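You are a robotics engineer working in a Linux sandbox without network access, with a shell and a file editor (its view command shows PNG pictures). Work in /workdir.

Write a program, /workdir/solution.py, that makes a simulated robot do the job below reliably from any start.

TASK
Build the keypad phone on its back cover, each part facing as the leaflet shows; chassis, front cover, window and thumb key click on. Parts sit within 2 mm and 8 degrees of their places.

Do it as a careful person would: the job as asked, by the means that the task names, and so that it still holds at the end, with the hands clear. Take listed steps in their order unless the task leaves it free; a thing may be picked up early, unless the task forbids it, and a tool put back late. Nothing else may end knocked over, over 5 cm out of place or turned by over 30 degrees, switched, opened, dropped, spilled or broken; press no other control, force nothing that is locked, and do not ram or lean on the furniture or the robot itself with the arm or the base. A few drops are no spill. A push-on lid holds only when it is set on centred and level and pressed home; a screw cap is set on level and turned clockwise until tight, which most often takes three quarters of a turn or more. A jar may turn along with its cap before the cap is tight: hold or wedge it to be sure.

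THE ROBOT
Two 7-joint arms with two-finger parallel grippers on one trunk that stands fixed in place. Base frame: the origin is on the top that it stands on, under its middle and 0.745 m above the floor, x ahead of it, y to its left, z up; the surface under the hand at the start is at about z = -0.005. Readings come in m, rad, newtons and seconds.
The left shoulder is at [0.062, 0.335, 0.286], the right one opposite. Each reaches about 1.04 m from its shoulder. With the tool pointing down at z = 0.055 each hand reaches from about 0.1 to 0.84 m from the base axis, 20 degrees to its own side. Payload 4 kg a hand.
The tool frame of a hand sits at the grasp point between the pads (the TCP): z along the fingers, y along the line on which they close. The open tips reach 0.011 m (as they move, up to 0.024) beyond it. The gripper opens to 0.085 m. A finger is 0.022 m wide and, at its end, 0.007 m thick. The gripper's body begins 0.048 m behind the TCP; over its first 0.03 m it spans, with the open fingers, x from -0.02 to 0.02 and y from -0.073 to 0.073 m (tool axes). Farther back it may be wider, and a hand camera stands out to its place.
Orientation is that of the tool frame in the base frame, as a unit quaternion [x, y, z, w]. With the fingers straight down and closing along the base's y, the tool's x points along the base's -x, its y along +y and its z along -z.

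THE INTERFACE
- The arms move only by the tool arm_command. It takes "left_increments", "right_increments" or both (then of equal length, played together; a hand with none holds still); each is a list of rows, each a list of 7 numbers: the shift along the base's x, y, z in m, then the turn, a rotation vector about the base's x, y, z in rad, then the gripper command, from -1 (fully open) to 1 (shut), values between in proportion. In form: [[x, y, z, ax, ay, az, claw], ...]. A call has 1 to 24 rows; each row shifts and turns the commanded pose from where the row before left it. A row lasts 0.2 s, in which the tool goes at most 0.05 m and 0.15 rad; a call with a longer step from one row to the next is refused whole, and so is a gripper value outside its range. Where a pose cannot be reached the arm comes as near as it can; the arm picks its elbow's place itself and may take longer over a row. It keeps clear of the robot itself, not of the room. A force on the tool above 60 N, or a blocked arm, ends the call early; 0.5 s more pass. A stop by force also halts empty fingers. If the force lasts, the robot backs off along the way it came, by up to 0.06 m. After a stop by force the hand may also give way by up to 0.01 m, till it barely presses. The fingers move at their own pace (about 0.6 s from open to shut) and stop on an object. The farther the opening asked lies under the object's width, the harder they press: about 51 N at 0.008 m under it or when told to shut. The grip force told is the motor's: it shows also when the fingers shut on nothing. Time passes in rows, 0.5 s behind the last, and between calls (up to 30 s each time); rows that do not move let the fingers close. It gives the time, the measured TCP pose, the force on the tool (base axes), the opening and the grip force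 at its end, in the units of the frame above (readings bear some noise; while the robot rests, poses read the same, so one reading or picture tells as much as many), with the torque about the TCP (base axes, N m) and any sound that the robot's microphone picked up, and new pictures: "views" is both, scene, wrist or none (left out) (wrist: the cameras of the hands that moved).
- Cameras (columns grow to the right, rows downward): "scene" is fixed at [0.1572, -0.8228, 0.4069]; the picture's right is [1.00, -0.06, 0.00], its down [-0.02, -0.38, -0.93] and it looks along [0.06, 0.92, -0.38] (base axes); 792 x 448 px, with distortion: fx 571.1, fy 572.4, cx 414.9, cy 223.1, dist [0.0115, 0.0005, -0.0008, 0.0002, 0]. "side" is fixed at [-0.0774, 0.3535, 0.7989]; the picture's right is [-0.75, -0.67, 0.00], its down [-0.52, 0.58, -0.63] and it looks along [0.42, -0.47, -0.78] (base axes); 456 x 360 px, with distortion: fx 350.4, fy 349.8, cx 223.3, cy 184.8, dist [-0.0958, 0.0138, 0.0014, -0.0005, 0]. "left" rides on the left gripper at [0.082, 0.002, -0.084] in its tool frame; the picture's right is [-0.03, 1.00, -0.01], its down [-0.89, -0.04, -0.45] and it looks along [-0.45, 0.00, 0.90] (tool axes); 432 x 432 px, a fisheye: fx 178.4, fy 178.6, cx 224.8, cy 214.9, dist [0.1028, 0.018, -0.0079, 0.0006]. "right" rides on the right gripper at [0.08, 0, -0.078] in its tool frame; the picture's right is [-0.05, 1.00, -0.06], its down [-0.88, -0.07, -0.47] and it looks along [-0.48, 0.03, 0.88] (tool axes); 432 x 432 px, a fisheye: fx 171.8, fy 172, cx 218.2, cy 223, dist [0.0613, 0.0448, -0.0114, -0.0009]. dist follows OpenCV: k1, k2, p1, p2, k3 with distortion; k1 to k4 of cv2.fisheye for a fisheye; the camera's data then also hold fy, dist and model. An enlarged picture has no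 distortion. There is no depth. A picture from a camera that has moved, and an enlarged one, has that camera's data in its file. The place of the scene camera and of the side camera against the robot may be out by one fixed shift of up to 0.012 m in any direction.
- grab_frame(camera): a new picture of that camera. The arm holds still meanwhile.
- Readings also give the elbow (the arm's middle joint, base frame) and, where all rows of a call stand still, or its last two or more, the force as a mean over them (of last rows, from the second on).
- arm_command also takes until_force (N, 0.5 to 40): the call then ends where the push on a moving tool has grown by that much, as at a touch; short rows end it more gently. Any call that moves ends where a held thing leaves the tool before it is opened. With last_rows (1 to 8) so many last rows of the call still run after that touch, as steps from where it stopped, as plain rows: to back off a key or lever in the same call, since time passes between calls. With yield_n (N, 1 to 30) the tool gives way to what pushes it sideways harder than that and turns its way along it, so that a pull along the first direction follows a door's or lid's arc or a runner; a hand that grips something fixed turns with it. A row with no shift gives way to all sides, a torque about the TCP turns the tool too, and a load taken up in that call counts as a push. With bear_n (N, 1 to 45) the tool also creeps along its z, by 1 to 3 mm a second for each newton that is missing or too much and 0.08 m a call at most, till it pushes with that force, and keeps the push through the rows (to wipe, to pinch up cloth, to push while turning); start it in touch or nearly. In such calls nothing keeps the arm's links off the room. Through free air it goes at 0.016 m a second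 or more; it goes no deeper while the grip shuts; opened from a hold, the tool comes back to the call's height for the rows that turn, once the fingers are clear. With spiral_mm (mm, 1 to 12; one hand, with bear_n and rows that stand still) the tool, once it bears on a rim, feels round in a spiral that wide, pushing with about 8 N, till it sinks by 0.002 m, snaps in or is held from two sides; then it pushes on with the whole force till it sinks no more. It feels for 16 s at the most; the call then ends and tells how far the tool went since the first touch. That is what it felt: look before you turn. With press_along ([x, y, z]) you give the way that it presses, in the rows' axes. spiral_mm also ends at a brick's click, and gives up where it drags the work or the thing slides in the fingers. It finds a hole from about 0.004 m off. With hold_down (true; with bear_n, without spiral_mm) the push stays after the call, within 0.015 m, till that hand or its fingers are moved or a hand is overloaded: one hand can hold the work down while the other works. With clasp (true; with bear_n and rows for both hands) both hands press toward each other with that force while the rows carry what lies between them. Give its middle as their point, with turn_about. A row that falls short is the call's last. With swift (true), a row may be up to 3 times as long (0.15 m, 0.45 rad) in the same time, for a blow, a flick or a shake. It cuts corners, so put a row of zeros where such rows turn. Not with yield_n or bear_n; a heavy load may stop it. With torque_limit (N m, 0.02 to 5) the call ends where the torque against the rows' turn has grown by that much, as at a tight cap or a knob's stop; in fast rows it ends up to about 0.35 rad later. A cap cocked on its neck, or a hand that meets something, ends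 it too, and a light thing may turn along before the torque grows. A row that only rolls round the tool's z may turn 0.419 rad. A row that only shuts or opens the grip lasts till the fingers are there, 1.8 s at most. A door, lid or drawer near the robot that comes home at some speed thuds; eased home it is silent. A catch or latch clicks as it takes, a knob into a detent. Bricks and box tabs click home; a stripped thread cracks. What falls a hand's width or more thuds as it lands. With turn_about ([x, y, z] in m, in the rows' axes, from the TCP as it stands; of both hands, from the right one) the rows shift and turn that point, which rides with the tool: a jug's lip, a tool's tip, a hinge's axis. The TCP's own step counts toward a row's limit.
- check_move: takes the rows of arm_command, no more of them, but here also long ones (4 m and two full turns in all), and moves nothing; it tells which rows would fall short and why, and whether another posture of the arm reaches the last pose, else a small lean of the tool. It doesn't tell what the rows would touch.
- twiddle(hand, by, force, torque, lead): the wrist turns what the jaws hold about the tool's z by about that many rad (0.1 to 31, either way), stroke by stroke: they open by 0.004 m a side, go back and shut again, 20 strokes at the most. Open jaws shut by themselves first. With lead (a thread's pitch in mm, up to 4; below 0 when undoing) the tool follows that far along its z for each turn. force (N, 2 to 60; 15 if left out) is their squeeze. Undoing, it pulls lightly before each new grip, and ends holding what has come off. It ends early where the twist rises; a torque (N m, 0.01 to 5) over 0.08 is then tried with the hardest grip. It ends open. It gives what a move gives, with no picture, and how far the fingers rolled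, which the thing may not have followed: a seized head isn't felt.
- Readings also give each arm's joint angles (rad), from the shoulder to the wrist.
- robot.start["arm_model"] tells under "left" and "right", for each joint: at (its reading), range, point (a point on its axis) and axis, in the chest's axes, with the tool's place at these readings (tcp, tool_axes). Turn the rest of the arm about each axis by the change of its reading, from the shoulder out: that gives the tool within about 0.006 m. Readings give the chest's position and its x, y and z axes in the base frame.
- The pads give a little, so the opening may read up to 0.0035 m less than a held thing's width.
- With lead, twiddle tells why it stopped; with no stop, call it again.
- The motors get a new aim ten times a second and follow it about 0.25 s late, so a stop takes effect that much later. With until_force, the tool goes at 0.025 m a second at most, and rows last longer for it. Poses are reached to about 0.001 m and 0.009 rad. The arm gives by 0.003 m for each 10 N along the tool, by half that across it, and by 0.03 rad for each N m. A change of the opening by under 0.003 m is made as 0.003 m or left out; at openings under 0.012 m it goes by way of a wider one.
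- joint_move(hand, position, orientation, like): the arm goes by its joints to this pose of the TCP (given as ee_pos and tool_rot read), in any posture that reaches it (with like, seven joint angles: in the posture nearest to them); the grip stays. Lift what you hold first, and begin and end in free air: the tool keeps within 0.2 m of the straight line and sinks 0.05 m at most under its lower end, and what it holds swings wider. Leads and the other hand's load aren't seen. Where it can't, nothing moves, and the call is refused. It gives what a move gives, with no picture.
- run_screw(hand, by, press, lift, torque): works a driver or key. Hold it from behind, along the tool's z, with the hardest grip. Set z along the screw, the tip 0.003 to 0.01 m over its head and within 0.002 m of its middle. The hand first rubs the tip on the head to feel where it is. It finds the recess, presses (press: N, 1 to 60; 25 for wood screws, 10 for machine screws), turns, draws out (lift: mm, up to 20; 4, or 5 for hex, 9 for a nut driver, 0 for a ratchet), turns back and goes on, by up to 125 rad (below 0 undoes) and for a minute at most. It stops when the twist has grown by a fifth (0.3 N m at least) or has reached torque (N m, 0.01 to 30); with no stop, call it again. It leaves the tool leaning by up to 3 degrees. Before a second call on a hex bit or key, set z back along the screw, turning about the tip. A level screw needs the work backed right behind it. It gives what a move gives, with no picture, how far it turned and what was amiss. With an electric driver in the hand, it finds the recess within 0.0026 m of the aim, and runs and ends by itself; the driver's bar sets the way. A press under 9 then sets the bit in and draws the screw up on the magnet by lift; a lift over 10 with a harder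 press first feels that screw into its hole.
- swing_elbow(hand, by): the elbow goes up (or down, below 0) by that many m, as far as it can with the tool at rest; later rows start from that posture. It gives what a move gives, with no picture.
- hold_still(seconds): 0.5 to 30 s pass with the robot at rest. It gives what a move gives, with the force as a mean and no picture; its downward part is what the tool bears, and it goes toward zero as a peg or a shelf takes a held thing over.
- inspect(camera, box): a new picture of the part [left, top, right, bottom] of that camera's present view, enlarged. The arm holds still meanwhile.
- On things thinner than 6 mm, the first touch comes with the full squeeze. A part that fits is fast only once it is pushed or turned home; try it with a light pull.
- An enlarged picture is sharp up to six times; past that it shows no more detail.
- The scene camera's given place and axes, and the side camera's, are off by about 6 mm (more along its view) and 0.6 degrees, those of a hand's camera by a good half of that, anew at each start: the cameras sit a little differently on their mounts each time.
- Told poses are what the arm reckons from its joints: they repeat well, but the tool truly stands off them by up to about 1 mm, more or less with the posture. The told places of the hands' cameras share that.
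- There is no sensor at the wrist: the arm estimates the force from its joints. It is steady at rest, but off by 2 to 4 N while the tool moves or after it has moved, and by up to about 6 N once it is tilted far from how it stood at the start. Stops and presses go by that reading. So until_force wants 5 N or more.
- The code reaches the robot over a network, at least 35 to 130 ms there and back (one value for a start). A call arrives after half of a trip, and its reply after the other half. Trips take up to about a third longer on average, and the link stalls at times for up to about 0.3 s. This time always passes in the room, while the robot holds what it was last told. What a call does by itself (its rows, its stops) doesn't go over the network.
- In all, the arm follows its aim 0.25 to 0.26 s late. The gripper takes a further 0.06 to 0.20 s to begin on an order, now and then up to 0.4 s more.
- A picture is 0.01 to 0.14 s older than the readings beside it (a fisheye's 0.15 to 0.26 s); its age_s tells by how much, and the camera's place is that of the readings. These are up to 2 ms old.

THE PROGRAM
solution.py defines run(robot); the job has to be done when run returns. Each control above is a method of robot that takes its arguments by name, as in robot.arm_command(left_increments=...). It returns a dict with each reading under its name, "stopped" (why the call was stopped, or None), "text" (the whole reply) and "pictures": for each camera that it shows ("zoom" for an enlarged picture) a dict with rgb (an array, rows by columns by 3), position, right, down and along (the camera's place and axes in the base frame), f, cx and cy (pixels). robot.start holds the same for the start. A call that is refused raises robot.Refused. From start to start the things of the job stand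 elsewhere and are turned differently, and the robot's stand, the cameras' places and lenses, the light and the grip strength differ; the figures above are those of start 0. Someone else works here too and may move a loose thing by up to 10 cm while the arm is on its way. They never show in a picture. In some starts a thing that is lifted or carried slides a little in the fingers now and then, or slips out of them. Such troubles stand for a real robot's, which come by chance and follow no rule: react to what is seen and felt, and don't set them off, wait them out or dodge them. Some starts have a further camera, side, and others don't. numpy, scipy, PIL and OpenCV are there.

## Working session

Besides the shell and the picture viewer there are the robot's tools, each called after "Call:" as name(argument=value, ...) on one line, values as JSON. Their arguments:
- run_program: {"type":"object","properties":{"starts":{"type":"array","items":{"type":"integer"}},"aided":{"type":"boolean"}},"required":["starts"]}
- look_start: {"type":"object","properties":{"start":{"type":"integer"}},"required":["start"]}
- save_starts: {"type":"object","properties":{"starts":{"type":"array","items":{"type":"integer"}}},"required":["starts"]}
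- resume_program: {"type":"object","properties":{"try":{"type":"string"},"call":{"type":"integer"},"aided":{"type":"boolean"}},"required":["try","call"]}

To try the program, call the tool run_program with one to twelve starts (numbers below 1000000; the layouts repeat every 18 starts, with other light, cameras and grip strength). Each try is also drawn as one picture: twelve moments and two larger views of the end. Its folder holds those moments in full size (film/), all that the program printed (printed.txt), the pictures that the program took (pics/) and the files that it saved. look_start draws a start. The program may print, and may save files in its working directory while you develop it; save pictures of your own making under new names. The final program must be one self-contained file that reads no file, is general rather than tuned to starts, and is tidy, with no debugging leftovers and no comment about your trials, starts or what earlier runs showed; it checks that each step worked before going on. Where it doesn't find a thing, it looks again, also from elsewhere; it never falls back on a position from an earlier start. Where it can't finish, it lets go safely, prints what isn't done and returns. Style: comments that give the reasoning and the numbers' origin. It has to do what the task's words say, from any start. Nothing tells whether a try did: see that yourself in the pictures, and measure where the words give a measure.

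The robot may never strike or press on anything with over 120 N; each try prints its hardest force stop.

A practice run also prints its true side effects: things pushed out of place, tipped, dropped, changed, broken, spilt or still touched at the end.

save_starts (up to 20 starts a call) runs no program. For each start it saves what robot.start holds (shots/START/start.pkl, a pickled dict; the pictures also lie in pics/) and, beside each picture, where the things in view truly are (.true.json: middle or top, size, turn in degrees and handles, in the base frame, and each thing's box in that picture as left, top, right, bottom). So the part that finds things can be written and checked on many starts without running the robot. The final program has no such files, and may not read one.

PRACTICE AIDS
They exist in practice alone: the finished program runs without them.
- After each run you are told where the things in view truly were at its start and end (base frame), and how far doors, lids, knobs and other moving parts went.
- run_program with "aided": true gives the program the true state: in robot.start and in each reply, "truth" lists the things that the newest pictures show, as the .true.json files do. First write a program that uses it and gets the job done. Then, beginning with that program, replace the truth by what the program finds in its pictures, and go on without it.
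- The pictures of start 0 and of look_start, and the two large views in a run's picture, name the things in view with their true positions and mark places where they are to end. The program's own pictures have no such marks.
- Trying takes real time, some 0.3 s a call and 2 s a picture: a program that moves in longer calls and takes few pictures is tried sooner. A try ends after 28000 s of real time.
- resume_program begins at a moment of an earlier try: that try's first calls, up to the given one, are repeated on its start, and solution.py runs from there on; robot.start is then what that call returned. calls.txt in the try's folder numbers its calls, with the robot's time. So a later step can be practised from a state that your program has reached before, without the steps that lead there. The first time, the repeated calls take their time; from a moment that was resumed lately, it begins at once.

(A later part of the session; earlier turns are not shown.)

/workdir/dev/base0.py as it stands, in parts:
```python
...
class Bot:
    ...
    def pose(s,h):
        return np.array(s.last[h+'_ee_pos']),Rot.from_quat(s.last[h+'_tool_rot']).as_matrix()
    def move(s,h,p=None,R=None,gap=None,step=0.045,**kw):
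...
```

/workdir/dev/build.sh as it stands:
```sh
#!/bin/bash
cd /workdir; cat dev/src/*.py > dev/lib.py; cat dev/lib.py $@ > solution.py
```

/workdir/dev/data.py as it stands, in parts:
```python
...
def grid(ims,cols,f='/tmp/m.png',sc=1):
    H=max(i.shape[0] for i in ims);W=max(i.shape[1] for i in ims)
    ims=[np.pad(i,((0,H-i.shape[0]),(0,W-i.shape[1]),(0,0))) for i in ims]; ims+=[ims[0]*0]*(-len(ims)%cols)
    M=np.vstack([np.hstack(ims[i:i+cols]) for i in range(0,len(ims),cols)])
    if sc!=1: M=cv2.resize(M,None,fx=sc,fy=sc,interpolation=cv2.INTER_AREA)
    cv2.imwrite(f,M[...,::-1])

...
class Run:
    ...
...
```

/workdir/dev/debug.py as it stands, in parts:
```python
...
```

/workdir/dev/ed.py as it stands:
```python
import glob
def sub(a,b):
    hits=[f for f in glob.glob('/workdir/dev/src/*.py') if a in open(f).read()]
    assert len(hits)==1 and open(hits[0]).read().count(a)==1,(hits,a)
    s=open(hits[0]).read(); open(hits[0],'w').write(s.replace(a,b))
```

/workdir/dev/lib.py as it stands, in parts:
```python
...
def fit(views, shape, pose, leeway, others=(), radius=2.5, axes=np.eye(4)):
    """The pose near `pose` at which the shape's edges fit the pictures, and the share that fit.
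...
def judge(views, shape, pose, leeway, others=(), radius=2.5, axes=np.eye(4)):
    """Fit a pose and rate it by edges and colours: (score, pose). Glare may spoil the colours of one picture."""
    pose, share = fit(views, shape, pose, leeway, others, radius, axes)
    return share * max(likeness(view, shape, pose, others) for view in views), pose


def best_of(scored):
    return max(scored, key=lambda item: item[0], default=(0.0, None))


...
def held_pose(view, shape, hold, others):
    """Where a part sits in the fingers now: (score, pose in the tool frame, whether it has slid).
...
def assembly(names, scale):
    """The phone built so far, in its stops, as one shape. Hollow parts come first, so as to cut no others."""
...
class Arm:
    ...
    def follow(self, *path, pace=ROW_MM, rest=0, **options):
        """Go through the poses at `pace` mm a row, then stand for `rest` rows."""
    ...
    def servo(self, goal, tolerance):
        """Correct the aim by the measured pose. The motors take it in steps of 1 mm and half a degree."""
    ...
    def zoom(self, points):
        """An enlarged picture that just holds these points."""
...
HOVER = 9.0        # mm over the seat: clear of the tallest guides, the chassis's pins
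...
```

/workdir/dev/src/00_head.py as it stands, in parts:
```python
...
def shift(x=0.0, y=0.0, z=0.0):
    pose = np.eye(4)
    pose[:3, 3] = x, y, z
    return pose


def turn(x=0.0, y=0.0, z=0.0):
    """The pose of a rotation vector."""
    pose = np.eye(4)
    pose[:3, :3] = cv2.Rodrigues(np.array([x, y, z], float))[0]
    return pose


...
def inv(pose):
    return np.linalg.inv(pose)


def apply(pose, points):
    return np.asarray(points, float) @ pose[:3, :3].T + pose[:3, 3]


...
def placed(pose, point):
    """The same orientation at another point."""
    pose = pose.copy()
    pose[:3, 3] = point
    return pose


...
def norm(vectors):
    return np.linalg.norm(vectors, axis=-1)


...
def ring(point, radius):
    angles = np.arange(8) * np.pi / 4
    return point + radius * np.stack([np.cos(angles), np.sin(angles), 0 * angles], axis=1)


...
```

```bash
        since_click = list(itertools.takewhile(lambda other: not PARTS[other].clicks, self.seated[:0:-1]))
        neighbours = [] if clicks else [other for other in since_click if other != "board"]
        for pressed in (False, True):
            found = self.offsets([name, *neighbours])
            # A seat's lead-in is 1.1 mm wide and its lips are at least 1.8 mm high.
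            home = {other: offset is not None and offset[0] < 1.5 and offset[1] < 1.5 for other, offset in found.items()}
            if clicks and arm.snapped or home[name] and (pressed or not clicks):
                break
            if pressed or found[name] is None or found[name][0] > 2.2:
                raise Trouble("it is not in its seat")
            self.press(name, 52 if clicks else 10)      # a click takes up to 42 N, and the arm stops at 60
        self.seated.append(name)
        for other in neighbours:
            if not home[other]:
                print(f"{other}: it has left its seat")
                self.guesses[other] = [(1.0, self.seat(other))]
                self.seated.remove(other)
        self.built = assembly(self.seated, self.scale)
        self.misses, self.bad_grasps, self.refusals = [], [], Counter()

    def fit_part(self, name):
        note("==", name)  #DEV
        self.pick(name, *self.find(name, self.choose_arm))
        if self.held[1].purpose == "seat":
            self.place()
            self.secure(name)
        else:
            self.set_aside()

    def free_hand(self):
        """After trouble: lay a part that is still held on the mat, or note where it fell."""
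        if self.holding():
            try:
                return self.set_aside()
            except (Trouble, self.robot.Refused) as trouble:
                print(f"while setting it aside: {trouble}")
        if self.holding():      # no better place is left than straight below
            with contextlib.suppress(Trouble):
                self.arm.follow(shift(z=self.floor + 20 - self.arm.aim[2, 3]) @ self.arm.aim, pace=3, until_force=8)
            self.let_go()
        elif self.held:
            name, grasp = self.held
            self.guesses[name] = [(1.0, self.arm.pose @ grasp.hold)]
            self.misses, self.bad_grasps, self.held = [], [], None

    def attempt(self, label, step, *arguments):
        """Run a step; if it goes wrong, say why and get the hand free. Tells whether it went through."""
        try:
            step(*arguments)
            return True
        except (Trouble, self.robot.Refused) as trouble:
            print(f"{label}: {trouble}")
            note("TROUBLE", label, trouble)  #DEV
            with contextlib.suppress(Trouble, self.robot.Refused):
                self.free_hand()
            return False

    def prepare(self, arm):
        self.use(arm)
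        if not self.guesses:
            self.find_cover()

    def build(self):
        for arm in self.arms * 2:      # twice, as one arm may be in the other's way at first
            self.attempt("parking", arm.park)
        # Both cameras are calibrated while the back cover is still bare.
        for arm in self.arms * 3:
            if arm not in self.phones or not self.guesses:
                self.attempt("back cover", self.prepare, arm)
        tries = Counter()
        while self.guesses and self.missing() and tries[self.missing()[0]] < TRIES:
            name = self.missing()[0]
            tries[name] += 1
            self.attempt(name, self.fit_part, name)


def run(robot):
    builder = Builder(robot)
    try:
        builder.build()
    finally:
        dump(builder)  #DEV
        if builder.arm:
            builder.attempt("letting go", builder.free_hand)
            builder.attempt("parking", builder.arm.park)
    print("Not fitted: " + ", ".join(builder.missing()) if builder.missing() else "The phone is built.")
E
cat > debug.py <<'E'


import pickle as _pickle, time as _time
_log=[None]; _views=[]; _tags=[]; _t0=_time.time()
np.set_printoptions(precision=2,suppress=True,linewidth=200)
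def note(*a):
    if _log[0] is None: _log[0]=open('log.txt','w',1)
    print(*a,*(['t=%d'%(_time.time()-_t0)] if a[0]=='==' else []),file=_log[0])
def six(p): return np.round(np.r_[p[:3,3],np.degrees(rotvec(p))],1)
def keep(v): v.index=len(_views); _views.append(v)
def tag(name,views,pose): _tags.append((name,[v.index for v in views],pose)); return '#%d'%(len(_tags)-1)
def dump(b):
    _pickle.dump(dict(views=[{k:x for k,x in v.__dict__.items() if k!='rgb'} for v in _views],tags=_tags,scale=b.scale,phones={a.side:p for a,p in b.phones.items()},axes=b.axes,mat_bounds=b.mat_bounds,mats={a.side:p for a,p in b.mat_colours.items()}),open('meta.pkl','wb'))
    note('==','end')
E
sed -i 's/^import itertools/import contextlib\nimport itertools/; s/from collections import namedtuple/from collections import Counter, namedtuple/' src/00_head.py
cat >> data.py <<'E'
lib.note=print; lib.six=six=lambda p: np.round(np.r_[p[:3,3],np.degrees(rotvec(p))],1); lib.tag=lambda *a:''
np.set_printoptions(precision=2,suppress=True,linewidth=200)
class Run:
    def __init__(s,r):
        s.dir=sorted(glob.glob('/workdir/runs/%s'%r))[-1]; s.__dict__.update(pickle.load(open(s.dir+'/meta.pkl','rb'))); s.files=sorted(glob.glob(s.dir+'/pics/*_zoom.png'),key=lambda f:int(f.split('/')[-1].split('_')[0]))
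    def view(s,i):
        v=View.__new__(View); v.__dict__.update(s.views[i]); v.rgb=np.ascontiguousarray(cv2.imread(s.files[i])[...,::-1]); return v
    def tag(s,k):
        n,I,p=s.tags[k]; return n,[s.view(i) for i in I],(Shape(SHAPES[n],s.scale) if isinstance(n,str) else assembly(list(n),s.scale)),p
    def show(s,k,crop=None):
        n,V,sh,p=s.tag(k); return [draw(v,[(sh,p)] if p is not None else [],k=2 if crop else 1,crop=crop,txt='#%d %s'%(k,n if isinstance(n,str) else n[-1])) for v in V]
E
cat > show.py <<'E'
from data import *
R=Run(sys.argv[1]); ims=[i for k in sys.argv[2:] for i in R.show(int(k))]; grid(ims,min(4,len(ims)))
E
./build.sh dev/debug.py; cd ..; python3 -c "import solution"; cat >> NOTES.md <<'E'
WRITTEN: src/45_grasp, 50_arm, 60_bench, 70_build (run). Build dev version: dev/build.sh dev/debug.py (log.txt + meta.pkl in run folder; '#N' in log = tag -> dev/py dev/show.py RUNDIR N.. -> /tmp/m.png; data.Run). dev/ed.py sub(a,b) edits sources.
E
```

```text
(no output)
```

Call:
run_program(starts=[4,9])

```text
start 4: the program ran to its end; ended at 761 s after 499 calls; force stops 0; side effects: none; picture: runs/015_start4/film.png
truly, at the start (base frame, m): phone battery middle [0.389, 0.164, 0.01], turned -92.0 degrees; loudspeaker middle [0.353, 0.236, 0.003], turned -72.0 degrees; camera module middle [0.37, 0.291, 0.01], turned -84.0 degrees; buzzer motor middle [0.395, -0.058, 0.002], turned -105.0 degrees; earpiece middle [0.393, -0.121, 0.002], turned -100.0 degrees; main board middle [0.287, -0.067, 0.009], turned -76.0 degrees; screen module middle [0.258, -0.157, 0.009], turned -74.0 degrees; keypad middle [0.342, -0.153, 0.011], turned -84.0 degrees; chassis middle [0.24, 0.312, 0.006], turned -104.0 degrees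; front cover middle [0.257, 0.176, 0.005], turned 97.0 degrees; screen window middle [0.272, -0.241, 0.008], turned -89.0 degrees; thumb key middle [0.37, -0.214, 0.002], turned 46.0 degrees; keypad phone leaflet middle [0.548, 0.035, 0.121], turned -87.0 degrees; back cover middle [0.304, 0.038, 0.003], turned -84.0 degrees; blue small plug middle [0.229, 0.423, -0.001], turned 162.0 degrees; green round plug middle [0.271, 0.479, 0.0], turned -174.0 degrees
truly, at the end (base frame, m): phone battery middle [0.278, 0.035, 0.005], turned -84.0 degrees; loudspeaker middle [0.324, 0.04, 0.005], turned -65.0 degrees; camera module middle [0.349, 0.043, 0.005], turned -84.0 degrees; buzzer motor middle [0.395, -0.058, 0.002], turned -105.0 degrees; earpiece middle [0.35, -0.008, 0.004], turned 96.0 degrees; main board middle [0.287, -0.067, 0.009], turned -76.0 degrees; screen module middle [0.258, -0.157, 0.009], turned -74.0 degrees; keypad middle [0.342, -0.153, 0.011], turned -84.0 degrees; chassis middle [0.304, 0.038, 0.011], turned -83.0 degrees; front cover middle [0.257, 0.176, 0.005], turned 97.0 degrees; screen window middle [0.272, -0.241, 0.008], turned -89.0 degrees; thumb key middle [0.37, -0.214, 0.002], turned 46.0 degrees
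earpiece: stopped in row 6 (right hand): the held thing left the tool; the commanded pose is now the measured one
earpiece: the fingers stand on something
earpiece: the fingers stand on something
earpiece: it has been moved
earpiece: it has been moved
earpiece: it has been moved
earpiece: it has been moved
earpiece: it has been moved
earpiece: it has been moved
Not fitted: earpiece, buzzer, board, keypad, screen, front cover, window, thumb key

start 9: the program ran to its end; ended at 693 s after 546 calls; force stops 0; side effects: none; picture: runs/015_start9/film.png
truly, at the start (base frame, m): phone battery middle [0.417, 0.017, 0.013], turned -78.0 degrees; loudspeaker middle [0.362, 0.13, 0.005], turned -66.0 degrees; camera module middle [0.4, 0.143, 0.013], turned -87.0 degrees; buzzer motor middle [0.374, -0.234, 0.005], turned -84.0 degrees; earpiece middle [0.409, -0.21, 0.006], turned -52.0 degrees; main board middle [0.303, -0.214, 0.012], turned -86.0 degrees; screen module middle [0.28, -0.292, 0.011], turned -92.0 degrees; keypad middle [0.359, -0.284, 0.014], turned -87.0 degrees; chassis middle [0.301, 0.06, 0.009], turned -94.0 degrees; front cover middle [0.284, 0.248, 0.003], turned -80.0 degrees; screen window middle [0.273, -0.365, 0.01], turned -90.0 degrees; thumb key middle [0.406, -0.301, 0.004], turned 107.0 degrees; keypad phone leaflet middle [0.57, -0.104, 0.121], turned -85.0 degrees; back cover middle [0.325, -0.1, 0.006], turned -87.0 degrees; green round plug middle [0.311, 0.342, 0.003], turned -177.0 degrees
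truly, at the end (base frame, m): phone battery middle [0.299, -0.102, 0.008], turned -87.0 degrees; loudspeaker middle [0.345, -0.099, 0.007], turned -64.0 degrees; camera module middle [0.369, -0.098, 0.007], turned -88.0 degrees; buzzer motor middle [0.372, -0.085, 0.017], turned -170.0 degrees; earpiece middle [0.373, -0.107, 0.017], turned -87.0 degrees; main board middle [0.302, -0.209, 0.012], turned -87.0 degrees; screen module middle [0.28, -0.292, 0.011], turned -92.0 degrees; keypad middle [0.359, -0.284, 0.014], turned -87.0 degrees; chassis middle [0.325, -0.1, 0.014], turned -87.0 degrees; front cover middle [0.284, 0.248, 0.003], turned -80.0 degrees; screen window middle [0.273, -0.365, 0.01], turned -90.0 degrees; thumb key middle [0.406, -0.301, 0.004], turned 107.0 degrees
board: the arm does not get to its aim
board: the arm does not get to its aim
board: the arm does not get to its aim
board: the arm does not get to its aim
board: the arm does not get to its aim
board: the arm does not get to its aim
board: the arm does not get to its aim
board: the arm does not get to its aim
board: the arm does not get to its aim
board: the arm does not get to its aim
Not fitted: board, keypad, screen, front cover, window, thumb key
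```

```bash
cd /workdir; cut -c1-170 runs/015_start4/log.txt | head -95; echo; sed -n '/== earpiece/,$p' runs/015_start9/log.txt | cut -c1-200 | head -48
```

```text
ARM right
cover right [-1.5  1.7 -1.8  0.1  0.3  0.1] [303.4  37.5  -1.7   0.1  -0.  -84.1] 1.0455 [0.81 0.77 0.74 0.73 0.79 0.59 0.86 0.68] 0.567414201417747 0.20421679970732623
mat [-110.09 -303.95  130.02  279.82]
  spot chassis 0.63 [241. 311.] 0.40 [204. 320.] 0.18 [313. 293.]
  spot front cover 0.34 [257. 176.] 0.18 [226. 172.] 0.04 [304.  39.]
  spot board 0.52 [287. -68.] 0.20 [238. -80.] 0.10 [339. -54.]
  spot battery 0.35 [392. 164.] 0.05 [289. 179.] 0.05 [238. 175.]
  spot window 0.51 [ 272. -241.] 0.20 [ 342. -151.] 0.07 [384. 123.]
  spot keypad 0.34 [ 343. -152.] 0.08 [ 233. -481.]
  spot screen 0.52 [ 259. -157.] 0.13 [ 107. -296.] 0.13 [107. 295.]
  spot speaker 0.46 [353. 235.] 0.24 [376. 229.] 0.18 [ 416. -170.]
  spot camera 0.59 [371. 293.] 0.27 [ 393. -120.] 0.16 [370. 142.]
  spot earpiece 0.37 [ 393. -122.] 0.25 [125. 446.] 0.24 [125. 422.]
  spot buzzer 0.49 [395. -56.] 0.19 [ 370. -214.] 0.06 [238.  35.]
  spot thumb key 0.46 [ 368. -215.] 0.44 [376. 228.] 0.39 [ 416. -170.]
ARM left
cover left [ 1.9  1.6  1.   0.2  0.2 -0.1] [303.2  37.2  -0.4   0.2  -0.1 -84.2] 1.0420 [0.8  0.79 0.73 0.74 0.84 0.68 0.87 0.73] 0.554602831243701 0.22187498858447405
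== camera t=109
 look camera [371.32 292.83   3.57] 0.64 [369.8 290.5   6.5  -0.   -0.    5.9] #0
 grasp 0.1 seat room 4 hold [-0.    0.   27.54] yaw,lean [5.93 0.02]
  there 0.66 [ 0.1  0.2  0.   0.  -0.  -0. ] #1
  grip 12.3 of 12.5 [-0.3 -0.2 -0.  -0.1  0.  -0. ] [-0.8 -1.1  2.8]
  held 0.20 [-0.   0.   0.  -0.  -0.1  0. ] slid 0.19 0.9 [ 0.8 -0.  -1.8 -0.  -3.9  0. ]
  phone 0.73 [ 0.   0.1 -0.1 -0.  -0.   0. ] #3
  held 0.22 [-0.   0.   0.  -0.  -0.1  0. ] slid 0.23 0.7 [-0.4  0.   0.  -0.  -3.6  0. ]
  lower [ 0.17  0.38 -0.38] behind 4.5 [-1.   0.4 11.5] gap 12.3
  look phone 0.70 [-0.   0.1 -0.2 -0.   0.   0.1] #5
   off camera 0.52 [ 0.1  0.1  0.1 -0.1  0.  -0.1] [0.17 0.16]
== speaker t=152
 look speaker [352.6  235.32   3.57] 0.88 [353.3 235.7  -0.3   0.   -0.   -0. ] #6
 grasp 0.0 seat room 4 hold [ 0.   -0.   25.77] yaw,lean [-0.    0.02]
  there 0.54 [ 0.  -0.1  0.   0.  -0.  -0. ] #7
  grip 20.8 of 20.9 [-0.5  0.3 -0.3  0.   0.1 -0.1] [ 0.6 -0.1  2.1]
  held 0.39 [-0.1 -0.  -0.  -0.  -0.1 -0. ] slid 0.39 0.5 [-0.4 -0.   0.1  0.  -2.2  0. ]
  phone 0.76 [ 0.  0. -0.  0. -0.  0.] #9
  held 0.39 [-0.   0.  -0.  -0.  -0.1 -0. ] slid 0.30 1.9 [ -0.3   0.    0.1  -0.  -11.6  -0. ]
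  lower [ 0.44 -0.95  0.8 ] behind 3.7 [-1.2  1.  10. ] gap 20.8
  look phone 0.66 [ 0.4  0.2 -0.1  0.   0.1 -0.3] #11
   off speaker 0.62 [0.3 0.3 0.1 2.  0.1 0. ] [0.39 0.48]
   off camera 0.53 [ 0.   0.   0.1  0.  -0.  -0.2] [0.05 0.14]
== battery t=189
 look battery [391.57 164.39   3.57] 0.60 [388.9 164.    6.7   0.   -0.  -92. ] #12
 grasp 0.0 seat room 4 hold [ 0.   -0.   26.22] yaw,lean [-2.05  0.06]
  there 0.58 [ 0.3  0.2  0.   0.  -0.  -0. ] #13
  grip 37.6 of 37.6 [-0.1 -0.2 -0.2  0.1  0.1 -0.1] [-0.4 -0.1  1. ]
  held 0.25 [ 0. -0.  0. -0. -0.  0.] slid 0.19 2.0 [-2.1 -0.5  4.3 -0.  -0.4 -0.1]
  phone 0.69 [-0.  -0.2 -0.   0.  -0.  -0. ] #15
  held 0.23 [ 0.1  0.  -0.  -0.   0.   0. ] slid 0.23 2.0 [-1.9 -0.5  4.1 -0.  -0.1 -0.1]
  lower [ 0.8  -0.31 -0.3 ] behind 4.3 [-2.7  0.4 12.6] gap 37.6
  look phone 0.58 [ 0.2  0.1  0.  -0.1  0.1  0.2] #17
   off battery 0.65 [ 0.2  0.2  0.3  0.1 -0.2 -0.2] [0.33 0.44]
   off speaker 0.60 [ 0.2  0.1  0.3  2.2 -0.   0. ] [0.25 0.74]
   off camera 0.52 [-0.  -0.1  0.4  0.  -0.  -0.4] [0.2  0.38]
== chassis t=237
ARM right
 look chassis [240.7  311.27   3.57] 0.80 [ 240.1  311.6   -2.4    0.1   -0.  -103.8] #18
 grasp 0.1 seat room 4 hold [-0.   -0.   23.05] yaw,lean [-13.8    0.07]
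  there 0.82 [-0.1 -0.3  0.   0.   0.   0. ] #19
  grip 54.3 of 54.3 [ 0.1 -0.  -0.3  0.   0.1  0.1] [-0.1  0.2 -0.1]
  held 0.57 [ 0.2 -0.2  0.   0.  -0.1 -0.1] slid 0.42 3.5 [ 0.3 -0.1  1.7 -0.   2.  -0.2]
  phone 0.58 [ 0.3 -0.3 -0.   0.   0.   0. ] #21
  held 0.58 [ 0. -0. -0.  0. -0. -0.] slid 0.59 0.2 [ 0.  -0.  -0.1  0.  -0.1 -0. ]
  lower [0.21 0.62 0.98] behind 4.0 [ 0.  -1.1  7.1] gap 54.3
  look phone 0.72 [-0.6  0.4  0.8  0.   0.   0.5] #23
   off chassis 0.84 [-0.  -0.   0.5 -0.1  0.   0. ] [0.04 0.62]
   !! snap None [302.1  38.6  33.6] [-3.2 -2.7 22.3]
  press [-1.29  0.88 -1.04] [-2.9 -3.7 23.8] True
  look phone 0.77 [ 0.7 -0.1 -0.1  0.   0.  -0.1] #24
   off chassis 0.83 [-0.   0.  -0.   0.1  0.1 -0. ] [0.03 0.13]
== earpiece t=312
 look earpiece [ 393.3  -121.74    3.57] 0.66 [ 393.  -121.4   -1.4    0.    -0.    80.4] #25
 grasp 0.3 seat room 4 hold [-0.  0. 27.] yaw,lean [-9.59  0.01]
  there 0.56 [-0.1  0.1  0.  -0.  -0.   0. ] #26
  grip 14.4 of 14.6 [ 0.1  0.1 -0.1  0.1  0.1 -0.1] [ 0.2  0.5 -1.3]
   !! None stopped in row 6 (right hand): the held thing left the tool; the commanded pose is now the measured one [372.2 -44.   55.6] [-0.1  0.6 -1.9]
TROUBLE earpiece stopped in row 6 (right hand): the held thing left the tool; the commanded pose is now the measured one
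== earpiece t=329
 look earpiece [372.26 -44.14   3.57] 0.45 [389.2 -73.6   3.2  73.2  62.8  62.8] #27
 look earpiece [392.27 -74.1    3.21] 0.39 [389.2 -73.7   3.7  73.9  64.1  62.3] #28
mat [-108.07 -301.45  130.97  279.34]
  spot front cover 0.34 [257. 176.] 0.17 [226. 172.] 0.07 [303. 182.]
  spot board 0.50 [287. -67.] 0.11 [339. -54.] 0.10 [306. -35.]
  spot window 0.53 [ 272. -240.] 0.22 [ 342. -153.] 0.16 [102. 355.]
  spot keypad 0.35 [ 342. -152.] 0.08 [382. 147.]
  spot screen 0.52 [ 258. -156.] 0.15 [ 110. -293.] 0.14 [109. 292.]
  spot earpiece 0.28 [392. -74.] 0.22 [118. 444.] 0.21 [127. 419.]
  spot buzzer 0.47 [395. -57.] 0.20 [ 369. -213.] 0.07 [305.  70.]
  spot thumb key 0.45 [ 367. -212.] 0.43 [376. 228.] 0.40 [ 416. -169.]
 look earpiece [391.63 -74.08   3.57] 0.37 [389.1 -73.8   4.1  73.7  64.2  62.2] #29
 sides [np.float32(4.8654017), np.float32(3.7733786)] #30
 grasp 6.6 aside room 4 hold [-4.   -3.13 20.35] yaw,lean [81.79  1.26]
  there 0.19 [ 0.  -0.   0.2  0.   0.3  0. ] #31
  grip 6.4 of 6.3 [ 0.1 -0.8 -0.6  0.1  0.1  0.1] [-0.5 -0.1 -1.4]
 aside [350.42 -14.09  23.89] 95.81090051567416 [ 1.47  0.92  1.03  1.94 -1.02  0.93 -1.38]
  lower [-0.62  1.59  0.31] behind 1.7 [-1.1 -1.3  3.4] gap 6.4

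== earpiece t=279
 look earpiece [ 408.81 -209.77    6.3 ] 0.36 [ 411.8 -208.4    7.1   83.1  -40.9  -40.9] #25
 sides [np.float32(4.0762362), np.float32(5.063868)] #26
 grasp -0.8 turn room 4 hold [-9.41  0.   20.2 ] yaw,lean [37.56  9.95]
  there 0.47 [-0.   0.  -0.4  0.   0.3 -0. ] #27
  grip 13.9 of 14.2 [-0.2 -1.  -0.1 -0.1 -0.3 -0. ] [ 0.8  0.6 -0.7]
 aside [296.32  -7.34  23.74] 63.47192634806535 [-0.2   1.17 -0.68  2.08 -0.87  0.45  2.69]
  lower [0.98 1.04 0.36] behind 3.2 [-0.5  1.9  6.7] gap 13.9
== earpiece t=314
 look earpiece [290.92 -19.07   6.3 ] 0.69 [292.3 -16.3   3.   -0.   -0.  153.2] #28
 grasp 1.2 seat room 4 hold [-0.   -0.   26.93] yaw,lean [63.25  0.01]
  there 0.72 [-0.2  0.4 -0.  -0.  -0.   0. ] #29
  grip 13.9 of 14.2 [ 0.1 -0.7  0.3 -0.2 -0.1 -0.2] [-1.3  0.7 -0.1]
  held 0.21 [ 0.5 -0.   0.2  0.  -0.  -0. ] slid 0.13 1.4 [  0.5  -0.    0.2   0.  -16.1  -0. ]
  phone 0.75 [ 0.1  0.3 -0.  -0.  -0.  -0. ] #31
  held 0.20 [-0.  0. -0. -0.  0.  0.] slid 0.21 0.0 [-0.1  0.   0.1 -0.   0.1  0. ]
  lower [ 0.29 -0.93 -0.15] behind 4.6 [-1.7  3.4  9.4] gap 13.9
  look phone 0.67 [ 0.  -0.1 -0.  -0.   0.  -0.2] #33
   off earpiece 0.71 [ 0.3  0.3 -0.   0.2 -0.  -0. ] [0.36 0.  ]
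== buzzer t=360
 look buzzer [ 373.67 -231.55    6.3 ] 0.52 [ 373.8 -233.4    2.5   -0.     0.     0. ] #34
 grasp 0.3 seat room 4 hold [-0.   -0.   26.64] yaw,lean [0. 0.]
  there 0.24 [ 0.1  0.  -0.  -0.   0.   0. ] #35
  grip 11.9 of 12.2 [-0.  -0.5 -0.1 -0.1 -0.3  0.1] [ 0.7  0.4 -0.8]
  held 0.37 [-0.1 -0.   0.   0.   0.   0. ] slid 0.44 0.2 [-2.5  0.2  3.4 -0.  -1.1 -0. ]
  phone 0.84 [ 0.1  0.3 -0.   0.  -0.   0.1] #37
  held 0.41 [-0.  0.  0.  0. -0.  0.] slid 0.50 0.2 [-2.7  0.2  3.7 -0.  -1.2 -0. ]
  lower [ 0.29 -0.81 -0.1 ] behind 4.6 [-2.   2.4  8.2] gap 11.9
  look phone 0.64 [ 0.3 -0.2 -0.  -0.   0.  -0.3] #39
   off buzzer 0.48 [ 0.2  0.2 -0.3  2.1  0.   0. ] [ 0.25 -0.06]
   off earpiece 0.68 [ 0.1  0.3  0.1  0.2 -0.   0.1] [0.31 0.11]
== board t=418
 look board [ 303.51 -212.91    6.3 ] 0.48 [ 302.8 -214.1    9.    -0.     0.   -85.6] #40
 grasp 0.0 seat room 4 hold [ 0.   -0.   22.42] yaw,lean [4.4  0.04]
  there 0.68 [-0.1  0.   0.  -0.   0.  -0. ] #41
TROUBLE board the arm does not get to its aim
== board t=430
 look board [ 302.79 -214.11    6.3 ] 0.49 [ 302.9 -214.1    9.2   -0.     0.   -85.6] #42
 grasp 0.4 seat room 4 hold [-4.    0.   22.42] yaw,lean [4.38 0.05]
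  there 0.69 [-0.  -0.1 -0.  -0.   0.   0. ] #43
TROUBLE board the arm does not get to its aim
== board t=444
 look board [ 254.64 -216.73    6.3 ] 0.64 [ 303.  -214.1    9.1    0.    -0.   -85.6] #44
 look board [ 303.01 -214.09   10.67] 0.49 [ 302.8 -214.     9.3   -0.     0.1  -85.6] #45
 grasp 0.4 seat room 4 hold [ 4.    0.   22.42] yaw,lean [4.39 0.1 ]
  there 0.68 [0.3 0.2 0.  0.  0.  0. ] #46
TROUBLE board the arm does not get to its aim
== board t=462
```

```bash
cd /workdir; sed -n '96,112p' runs/015_start4/log.txt | cut -c1-150; tail -4 runs/015_start9/calls.txt | cut -c1-200; cat > /tmp/t.py <<'E'
from data import *
R=Run('015_start9')
for k in (1,7,13,19,27,29,35,41,43,46):
    n,V,sh,p=R.tag(k); print(k,n,V[0].tool[:3,3]-p[:3,3])
ims=R.show(30)+R.show(36)+R.show(41)
R=Run('015_start4')
ims+=R.show(2)+R.show(14)+R.show(30)+R.show(31)
grid(ims,4)
E
dev/py /tmp/t.py
```

```text
== earpiece t=425
 look earpiece [349.48  -8.35   3.57] 0.40 [345.6  -8.5   3.5  66.4  73.6  73.6] #32
 sides [np.float32(4.98263), np.float32(3.788459)] #33
 grasp -0.9 turn room 4 hold [-9.47 -0.   20.06] yaw,lean [ 6.24 10.  ]
  there 0.47 [-0.3 -0.   0.9  0.  -0.3 -0. ] #34
TROUBLE earpiece the fingers stand on something
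== earpiece t=455
 look earpiece [349.48  -8.35   3.57] 0.42 [352.2  -7.6   3.3  71.9 -65.  -65. ] #35
 sides [np.float32(3.7527733), np.float32(4.9579606)] #36
 grasp 0.3 turn room 4 hold [-8.8   0.   19.86] yaw,lean [ 6.34 19.98]
  there 0.39 [-0.6 -0.   0.8  0.  -0.4 -0. ] #37
TROUBLE earpiece the fingers stand on something
== earpiece t=480
 look earpiece [349.48  -8.35   3.57] 0.41 [345.6  -8.5   3.4  66.4  73.6  73.5] #38
 sides [np.float32(4.9012265), np.float32(3.6727602)] #39
 grasp 1.5 turn room 4 hold [-8.13  0.   19.76] yaw,lean [ 5.87 29.99]
  there 0.00 [ 0.  0.  0. -0. -0. -0.] #40
543 684.2 s arm_command
544 684.2 s check_move
545 687.4 s arm_command
546 692.6 s joint_move
1 camera [-0.55  1.59 47.83]
7 speaker [-0.91  1.58 45.66]
13 battery [-0.27  2.11 46.28]
19 chassis [-0.18  1.99 43.35]
27 earpiece [-2.8  -2.19 41.85]
29 earpiece [ 1.86  1.8  47.19]
35 buzzer [ 2.87  1.52 47.12]
41 board [ 3.93  3.15 42.08]
43 board [ 0.17  3.09 41.54]
46 board [ 8.36  3.75 41.7 ]
```

View /tmp/m.png

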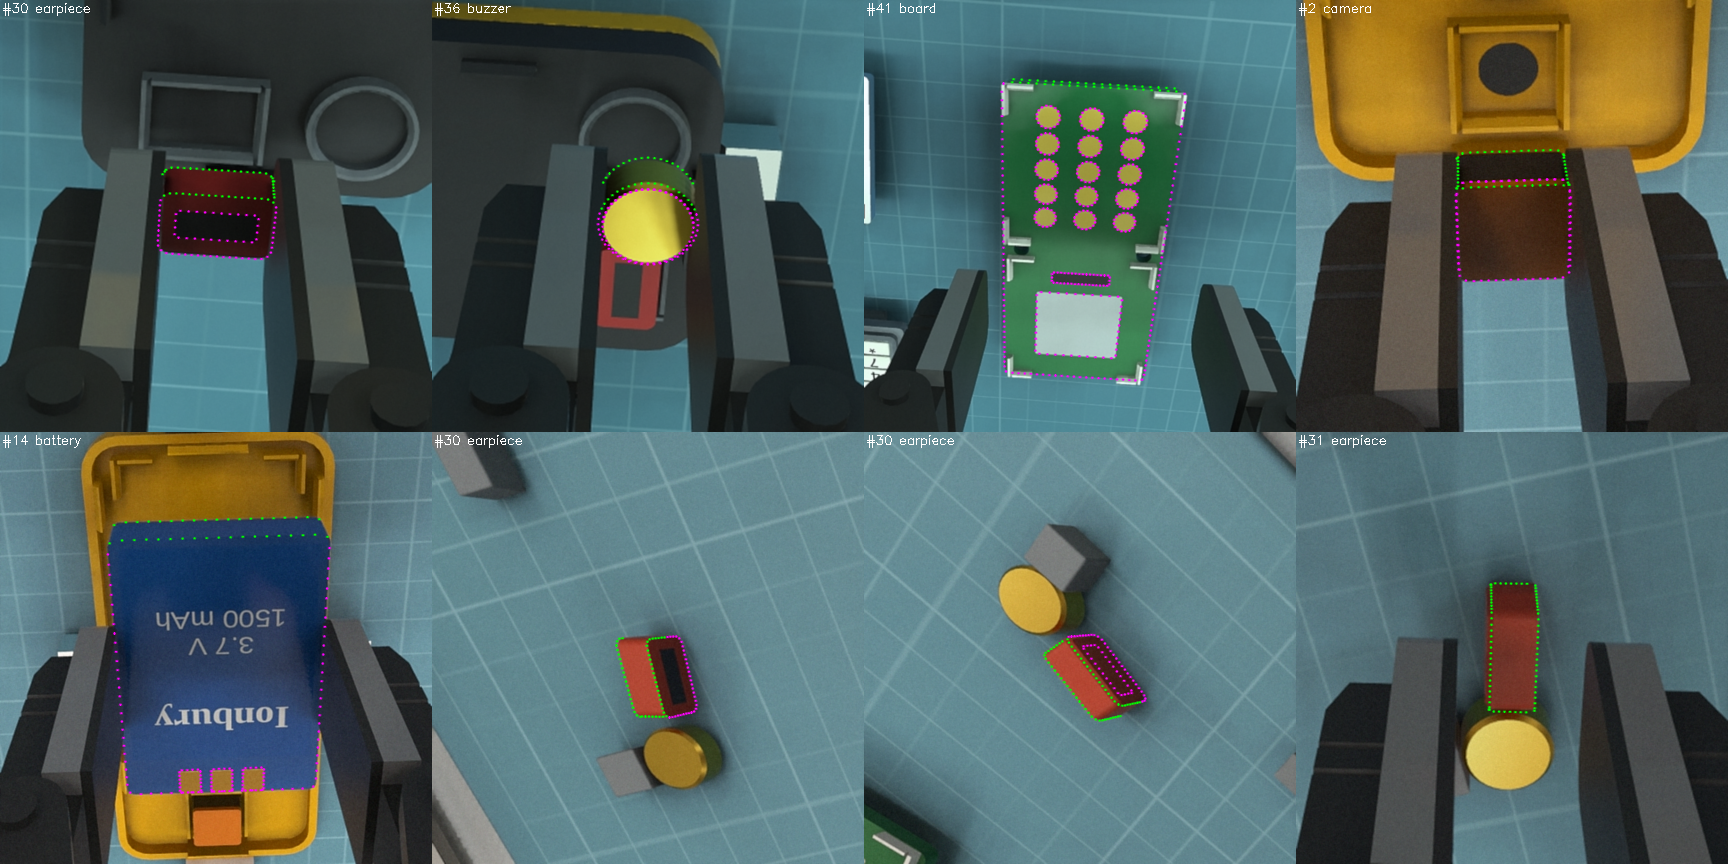

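```bash
cd /workdir/dev && cat > /tmp/e.py <<'E'
from ed import sub
sub('''        self.aim = pose if norm(self.pose[:3, 3] - pose[:3, 3]) < 3 else self.pose
''','''        self.aim = self.pose
''')
sub('''    def can_follow(self, path):''','''    def move(self, *path, rest=2, **options):
        """Follow a path in free air. Rows are relative, so counting on from the measured pose keeps errors from adding up."""
        self.follow(*path, rest=rest, **options)
        self.aim = self.pose

    def can_follow(self, path):''')
sub('''            self.follow(placed(turn(*spin) @ self.aim, self.aim[:3, 3] + np.round(miss)), rest=2)''','''            self.move(placed(turn(*spin) @ self.aim, self.aim[:3, 3] + np.round(miss)))''')
sub("arm.follow(*path, pace=pace, rest=3)","arm.move(*path, pace=pace, rest=3)")
sub('''        view = arm.zoom(ring(apply(pose, shape.middle), shape.radius + 8))
        score, seen = judge([view], shape, pose, [1, 1, 0.1, 0.003, 0.003, 0.03])
        note("  there %.2f" % score, six(inv(pose) @ seen), tag(name, [view], seen))  #DEV
        if score < 0.15 or''','''        arm.servo(away @ grasp.tool, 0.9)
        view = arm.zoom(ring(apply(pose, shape.middle), shape.radius + 8))
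        share, seen = fit([view], shape, pose, [1, 1, 0.1, 0.003, 0.003, 0.03])
        note("  there %.2f" % share, six(inv(pose) @ seen), tag(name, [view], seen))  #DEV
        if share < 0.3 or''')
sub('''            arm.follow(arm.aim, rest=1)
            if arm.pose''','''            arm.move(arm.aim, rest=1)
            if arm.pose''')
sub("arm.follow(shift(z=HOVER) @ goal, pace=8, rest=2)","arm.move(shift(z=HOVER) @ goal, pace=8)")
sub('''    score, still = judge([view], shape, pose, [0.3''','''    still, score = fit([view], shape, pose, [0.3''')
sub('''best_of(judge([view], shape, guess, [1, 0.3, 1, 0.004, 0.05, 0.004], others, 2, view.tool)
''','''best_of(fit([view], shape, guess, [1, 0.3, 1, 0.004, 0.05, 0.004], others, 2, view.tool)[::-1]
''')
sub('''to swing about the closing line.
''','''to swing about the closing line.
    The hand shades it, so only edges count here, not colours.
''')
sub('''def judge(views, shape, pose, leeway, others=(), radius=2.5, axes=np.eye(4)):''','''def judge(views, shape, pose, leeway, others=(), radius=2.5):''')
sub('''fit(views, shape, pose, leeway, others, radius, axes)
''','''fit(views, shape, pose, leeway, others, radius)
''')
sub("if score > 0.12:","if score > 0.25:")
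sub("if score <= 0.12 or","if score <= 0.25 or")
sub('''An empty block passes for a plain underside, so doubt that at first.
            if score > 0.25 and not (look == 0 and tilt''','''An empty block passes for the camera's underside, so doubt that at first.
            if score > 0.25 and not (look == 0 and name == "camera" and tilt''')
E
./py /tmp/e.py; ./build.sh dev/debug.py
```

```text
(no output)
```

Call:
run_program(starts=[4,9,12,0])

```text
start 4: the program crashed; ended at 148 s after 91 calls; force stops 0; side effects: none; picture: runs/016_start4/film.png
truly, at the start (base frame, m): phone battery middle [0.389, 0.164, 0.01], turned -92.0 degrees; loudspeaker middle [0.353, 0.236, 0.003], turned -72.0 degrees; camera module middle [0.37, 0.291, 0.01], turned -84.0 degrees; buzzer motor middle [0.395, -0.058, 0.002], turned -105.0 degrees; earpiece middle [0.393, -0.121, 0.002], turned -100.0 degrees; main board middle [0.287, -0.067, 0.009], turned -76.0 degrees; screen module middle [0.258, -0.157, 0.009], turned -74.0 degrees; keypad middle [0.342, -0.153, 0.011], turned -84.0 degrees; chassis middle [0.24, 0.312, 0.006], turned -104.0 degrees; front cover middle [0.257, 0.176, 0.005], turned 97.0 degrees; screen window middle [0.272, -0.241, 0.008], turned -89.0 degrees; thumb key middle [0.37, -0.214, 0.002], turned 46.0 degrees; keypad phone leaflet middle [0.548, 0.035, 0.121], turned -87.0 degrees; back cover middle [0.304, 0.038, 0.003], turned -84.0 degrees; blue small plug middle [0.229, 0.423, -0.001], turned 162.0 degrees; green round plug middle [0.271, 0.479, 0.0], turned -174.0 degrees
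truly, at the end (base frame, m): phone battery middle [0.389, 0.164, 0.01], turned -92.0 degrees; loudspeaker middle [0.353, 0.236, 0.003], turned -72.0 degrees; camera module middle [0.37, 0.291, 0.01], turned -84.0 degrees; buzzer motor middle [0.395, -0.058, 0.002], turned -105.0 degrees; earpiece middle [0.393, -0.121, 0.002], turned -100.0 degrees; main board middle [0.287, -0.067, 0.009], turned -76.0 degrees; screen module middle [0.258, -0.157, 0.009], turned -74.0 degrees; keypad middle [0.342, -0.153, 0.011], turned -84.0 degrees; chassis middle [0.24, 0.312, 0.006], turned -104.0 degrees; front cover middle [0.257, 0.176, 0.005], turned 97.0 degrees; screen window middle [0.272, -0.241, 0.008], turned -89.0 degrees; thumb key middle [0.37, -0.214, 0.002], turned 46.0 degrees
Traceback (most recent call last):
  File "solution.py", line 1668, in run
    builder.build()
    ~~~~~~~~~~~~~^^
  File "solution.py", line 1662, in build
    self.attempt(name, self.fit_part, name)
    ~~~~~~~~~~~~^^^^^^^^^^^^^^^^^^^^^^^^^^^
  File "solution.py", line 1637, in attempt
    step(*arguments)
    ~~~~^^^^^^^^^^^^
  File "solution.py", line 1611, in fit_part
    self.pick(name, *self.find(name, self.choose_arm))
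    ~~~~~~~~~^^^^^^^^^^^^^^^^^^^^^^^^^^^^^^^^^^^^^^^^^
  File "solution.py", line 1417, in pick
    note("  there %.2f" % share, six(inv(pose) @ seen), tag(name, [view], seen))  #DEV
         ~~~~~~~~~~~~~~~^~~~~~~
TypeError: only length-1 arrays can be converted to Python scalars

start 9: the program crashed; ended at 140 s after 88 calls; force stops 0; side effects: none; picture: runs/016_start9/film.png
truly, at the start (base frame, m): phone battery middle [0.417, 0.017, 0.013], turned -78.0 degrees; loudspeaker middle [0.362, 0.13, 0.005], turned -66.0 degrees; camera module middle [0.4, 0.143, 0.013], turned -87.0 degrees; buzzer motor middle [0.374, -0.234, 0.005], turned -84.0 degrees; earpiece middle [0.409, -0.21, 0.006], turned -52.0 degrees; main board middle [0.303, -0.214, 0.012], turned -86.0 degrees; screen module middle [0.28, -0.292, 0.011], turned -92.0 degrees; keypad middle [0.359, -0.284, 0.014], turned -87.0 degrees; chassis middle [0.301, 0.06, 0.009], turned -94.0 degrees; front cover middle [0.284, 0.248, 0.003], turned -80.0 degrees; screen window middle [0.273, -0.365, 0.01], turned -90.0 degrees; thumb key middle [0.406, -0.301, 0.004], turned 107.0 degrees; keypad phone leaflet middle [0.57, -0.104, 0.121], turned -85.0 degrees; back cover middle [0.325, -0.1, 0.006], turned -87.0 degrees; green round plug middle [0.311, 0.342, 0.003], turned -177.0 degrees
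truly, at the end (base frame, m): phone battery middle [0.417, 0.017, 0.013], turned -78.0 degrees; loudspeaker middle [0.362, 0.13, 0.005], turned -66.0 degrees; camera module middle [0.4, 0.143, 0.013], turned -87.0 degrees; buzzer motor middle [0.374, -0.234, 0.005], turned -84.0 degrees; earpiece middle [0.409, -0.21, 0.006], turned -52.0 degrees; main board middle [0.303, -0.214, 0.012], turned -86.0 degrees; screen module middle [0.28, -0.292, 0.011], turned -92.0 degrees; keypad middle [0.359, -0.284, 0.014], turned -87.0 degrees; chassis middle [0.301, 0.06, 0.009], turned -94.0 degrees; front cover middle [0.284, 0.248, 0.003], turned -80.0 degrees; screen window middle [0.273, -0.365, 0.01], turned -90.0 degrees; thumb key middle [0.406, -0.301, 0.004], turned 107.0 degrees
Traceback (most recent call last):
  File "solution.py", line 1668, in run
    builder.build()
    ~~~~~~~~~~~~~^^
  File "solution.py", line 1662, in build
    self.attempt(name, self.fit_part, name)
    ~~~~~~~~~~~~^^^^^^^^^^^^^^^^^^^^^^^^^^^
  File "solution.py", line 1637, in attempt
    step(*arguments)
    ~~~~^^^^^^^^^^^^
  File "solution.py", line 1611, in fit_part
    self.pick(name, *self.find(name, self.choose_arm))
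    ~~~~~~~~~^^^^^^^^^^^^^^^^^^^^^^^^^^^^^^^^^^^^^^^^^
  File "solution.py", line 1417, in pick
    note("  there %.2f" % share, six(inv(pose) @ seen), tag(name, [view], seen))  #DEV
         ~~~~~~~~~~~~~~~^~~~~~~
TypeError: only length-1 arrays can be converted to Python scalars

start 12: the program crashed; ended at 171 s after 110 calls; force stops 0; side effects: none; picture: runs/016_start12/film.png
truly, at the start (base frame, m): phone battery middle [0.173, 0.164, 0.005], turned -44.0 degrees; loudspeaker middle [0.138, 0.197, -0.002], turned -33.0 degrees; camera module middle [0.074, 0.252, 0.005], turned -46.0 degrees; buzzer motor middle [0.272, 0.035, -0.002], turned -60.0 degrees; earpiece middle [0.298, 0.007, -0.002], turned -46.0 degrees; main board middle [0.254, -0.073, 0.004], turned -59.0 degrees; screen module middle [0.277, -0.138, 0.003], turned -43.0 degrees; keypad middle [0.329, -0.102, 0.006], turned -46.0 degrees; chassis middle [0.029, 0.183, 0.001], turned -35.0 degrees; front cover middle [0.1, 0.087, 0.0], turned -52.0 degrees; screen window middle [0.312, -0.212, 0.003], turned -48.0 degrees; thumb key middle [0.368, -0.035, -0.003], turned 70.0 degrees; keypad phone leaflet middle [0.409, 0.177, 0.132], turned -44.0 degrees; back cover middle [0.176, 0.019, -0.002], turned -46.0 degrees
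truly, at the end (base frame, m): phone battery middle [0.173, 0.164, 0.005], turned -44.0 degrees; loudspeaker middle [0.138, 0.197, -0.002], turned -33.0 degrees; camera module middle [0.074, 0.252, 0.005], turned -46.0 degrees; buzzer motor middle [0.272, 0.035, -0.002], turned -60.0 degrees; earpiece middle [0.298, 0.007, -0.002], turned -46.0 degrees; main board middle [0.254, -0.073, 0.004], turned -59.0 degrees; screen module middle [0.277, -0.138, 0.003], turned -43.0 degrees; keypad middle [0.329, -0.102, 0.006], turned -46.0 degrees; chassis middle [0.029, 0.183, 0.001], turned -35.0 degrees; front cover middle [0.1, 0.087, 0.0], turned -52.0 degrees; screen window middle [0.312, -0.212, 0.003], turned -48.0 degrees; thumb key middle [0.368, -0.035, -0.003], turned 70.0 degrees
Traceback (most recent call last):
  File "solution.py", line 1668, in run
    builder.build()
    ~~~~~~~~~~~~~^^
  File "solution.py", line 1662, in build
    self.attempt(name, self.fit_part, name)
    ~~~~~~~~~~~~^^^^^^^^^^^^^^^^^^^^^^^^^^^
  File "solution.py", line 1637, in attempt
    step(*arguments)
    ~~~~^^^^^^^^^^^^
  File "solution.py", line 1611, in fit_part
    self.pick(name, *self.find(name, self.choose_arm))
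    ~~~~~~~~~^^^^^^^^^^^^^^^^^^^^^^^^^^^^^^^^^^^^^^^^^
  File "solution.py", line 1417, in pick
    note("  there %.2f" % share, six(inv(pose) @ seen), tag(name, [view], seen))  #DEV
         ~~~~~~~~~~~~~~~^~~~~~~
TypeError: only length-1 arrays can be converted to Python scalars

start 0: the program crashed; ended at 131 s after 87 calls; force stops 0; side effects: none; picture: runs/016_start0/film.png
truly, at the start (base frame, m): phone battery middle [0.357, 0.039, 0.01], turned -106.0 degrees; loudspeaker middle [0.342, 0.109, 0.009], turned -95.0 degrees; camera module middle [0.346, 0.167, 0.009], turned -94.0 degrees; buzzer motor middle [0.29, -0.174, 0.002], turned -114.0 degrees; earpiece middle [0.304, -0.143, 0.002], turned -92.0 degrees; main board middle [0.205, -0.177, 0.008], turned -84.0 degrees; screen module middle [0.159, -0.251, 0.008], turned -90.0 degrees; keypad middle [0.257, -0.247, 0.011], turned -81.0 degrees; chassis middle [0.23, 0.051, 0.006], turned -109.0 degrees; front cover middle [0.248, 0.179, 0.004], turned -137.0 degrees; screen window middle [0.159, -0.323, 0.007], turned -104.0 degrees; thumb key middle [0.261, -0.306, 0.001], turned -5.0 degrees; keypad phone leaflet middle [0.482, -0.152, 0.12], turned -94.0 degrees; back cover middle [0.24, -0.067, 0.002], turned -94.0 degrees
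truly, at the end (base frame, m): phone battery middle [0.357, 0.039, 0.01], turned -106.0 degrees; loudspeaker middle [0.342, 0.109, 0.009], turned -95.0 degrees; camera module middle [0.346, 0.167, 0.009], turned -94.0 degrees; buzzer motor middle [0.29, -0.174, 0.002], turned -114.0 degrees; earpiece middle [0.304, -0.143, 0.002], turned -92.0 degrees; main board middle [0.205, -0.177, 0.008], turned -84.0 degrees; screen module middle [0.159, -0.251, 0.008], turned -90.0 degrees; keypad middle [0.257, -0.247, 0.011], turned -81.0 degrees; chassis middle [0.23, 0.051, 0.006], turned -109.0 degrees; front cover middle [0.248, 0.179, 0.004], turned -137.0 degrees; screen window middle [0.159, -0.323, 0.007], turned -104.0 degrees; thumb key middle [0.261, -0.306, 0.001], turned -5.0 degrees
Traceback (most recent call last):
  File "solution.py", line 1668, in run
    builder.build()
    ~~~~~~~~~~~~~^^
  File "solution.py", line 1662, in build
    self.attempt(name, self.fit_part, name)
    ~~~~~~~~~~~~^^^^^^^^^^^^^^^^^^^^^^^^^^^
  File "solution.py", line 1637, in attempt
    step(*arguments)
    ~~~~^^^^^^^^^^^^
  File "solution.py", line 1611, in fit_part
    self.pick(name, *self.find(name, self.choose_arm))
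    ~~~~~~~~~^^^^^^^^^^^^^^^^^^^^^^^^^^^^^^^^^^^^^^^^^
  File "solution.py", line 1417, in pick
    note("  there %.2f" % share, six(inv(pose) @ seen), tag(name, [view], seen))  #DEV
         ~~~~~~~~~~~~~~~^~~~~~~
TypeError: only length-1 arrays can be converted to Python scalars
```

```bash
cd /workdir/dev && sed -i 's/share, seen = fit(\[view\]/seen, share = fit([view]/' src/70_build.py && ./build.sh dev/debug.py && cat > /tmp/t.py <<'E'
from data import *
R=Run('015_start4')
for k in (2,8,14,20):
    n,V,sh,p=R.tag(k); held_pose(V[0],sh,inv(V[0].tool)@p,[(assembly(['back cover'],R.scale),R.phones['left'])])
E
./py /tmp/t.py; python3 -m pyflakes lib.py 2>&1 | grep -v "note\|tag" | head
```

```text
  held 0.69 [-0.   0.   0.  -0.  -0.1  0. ] slid 0.80 0.6 [-0.4  0.   0.  -0.  -3.4  0. ]
  held 0.64 [-0.  -0.  -0.  -0.  -0.1 -0. ] slid 0.64 0.4 [-0.2 -0.   0.   0.  -2.   0. ]
  held 0.57 [ 0. -0.  0. -0. -0.  0.] slid 0.37 4.2 [-1.  -0.3  4.2 -0.   5.1 -0. ]
  held 0.76 [ 0.  0. -0.  0. -0. -0.] slid 0.77 0.2 [ 0.   0.  -0.1  0.  -0.2 -0. ]
python3.13: No module named pyflakes
```

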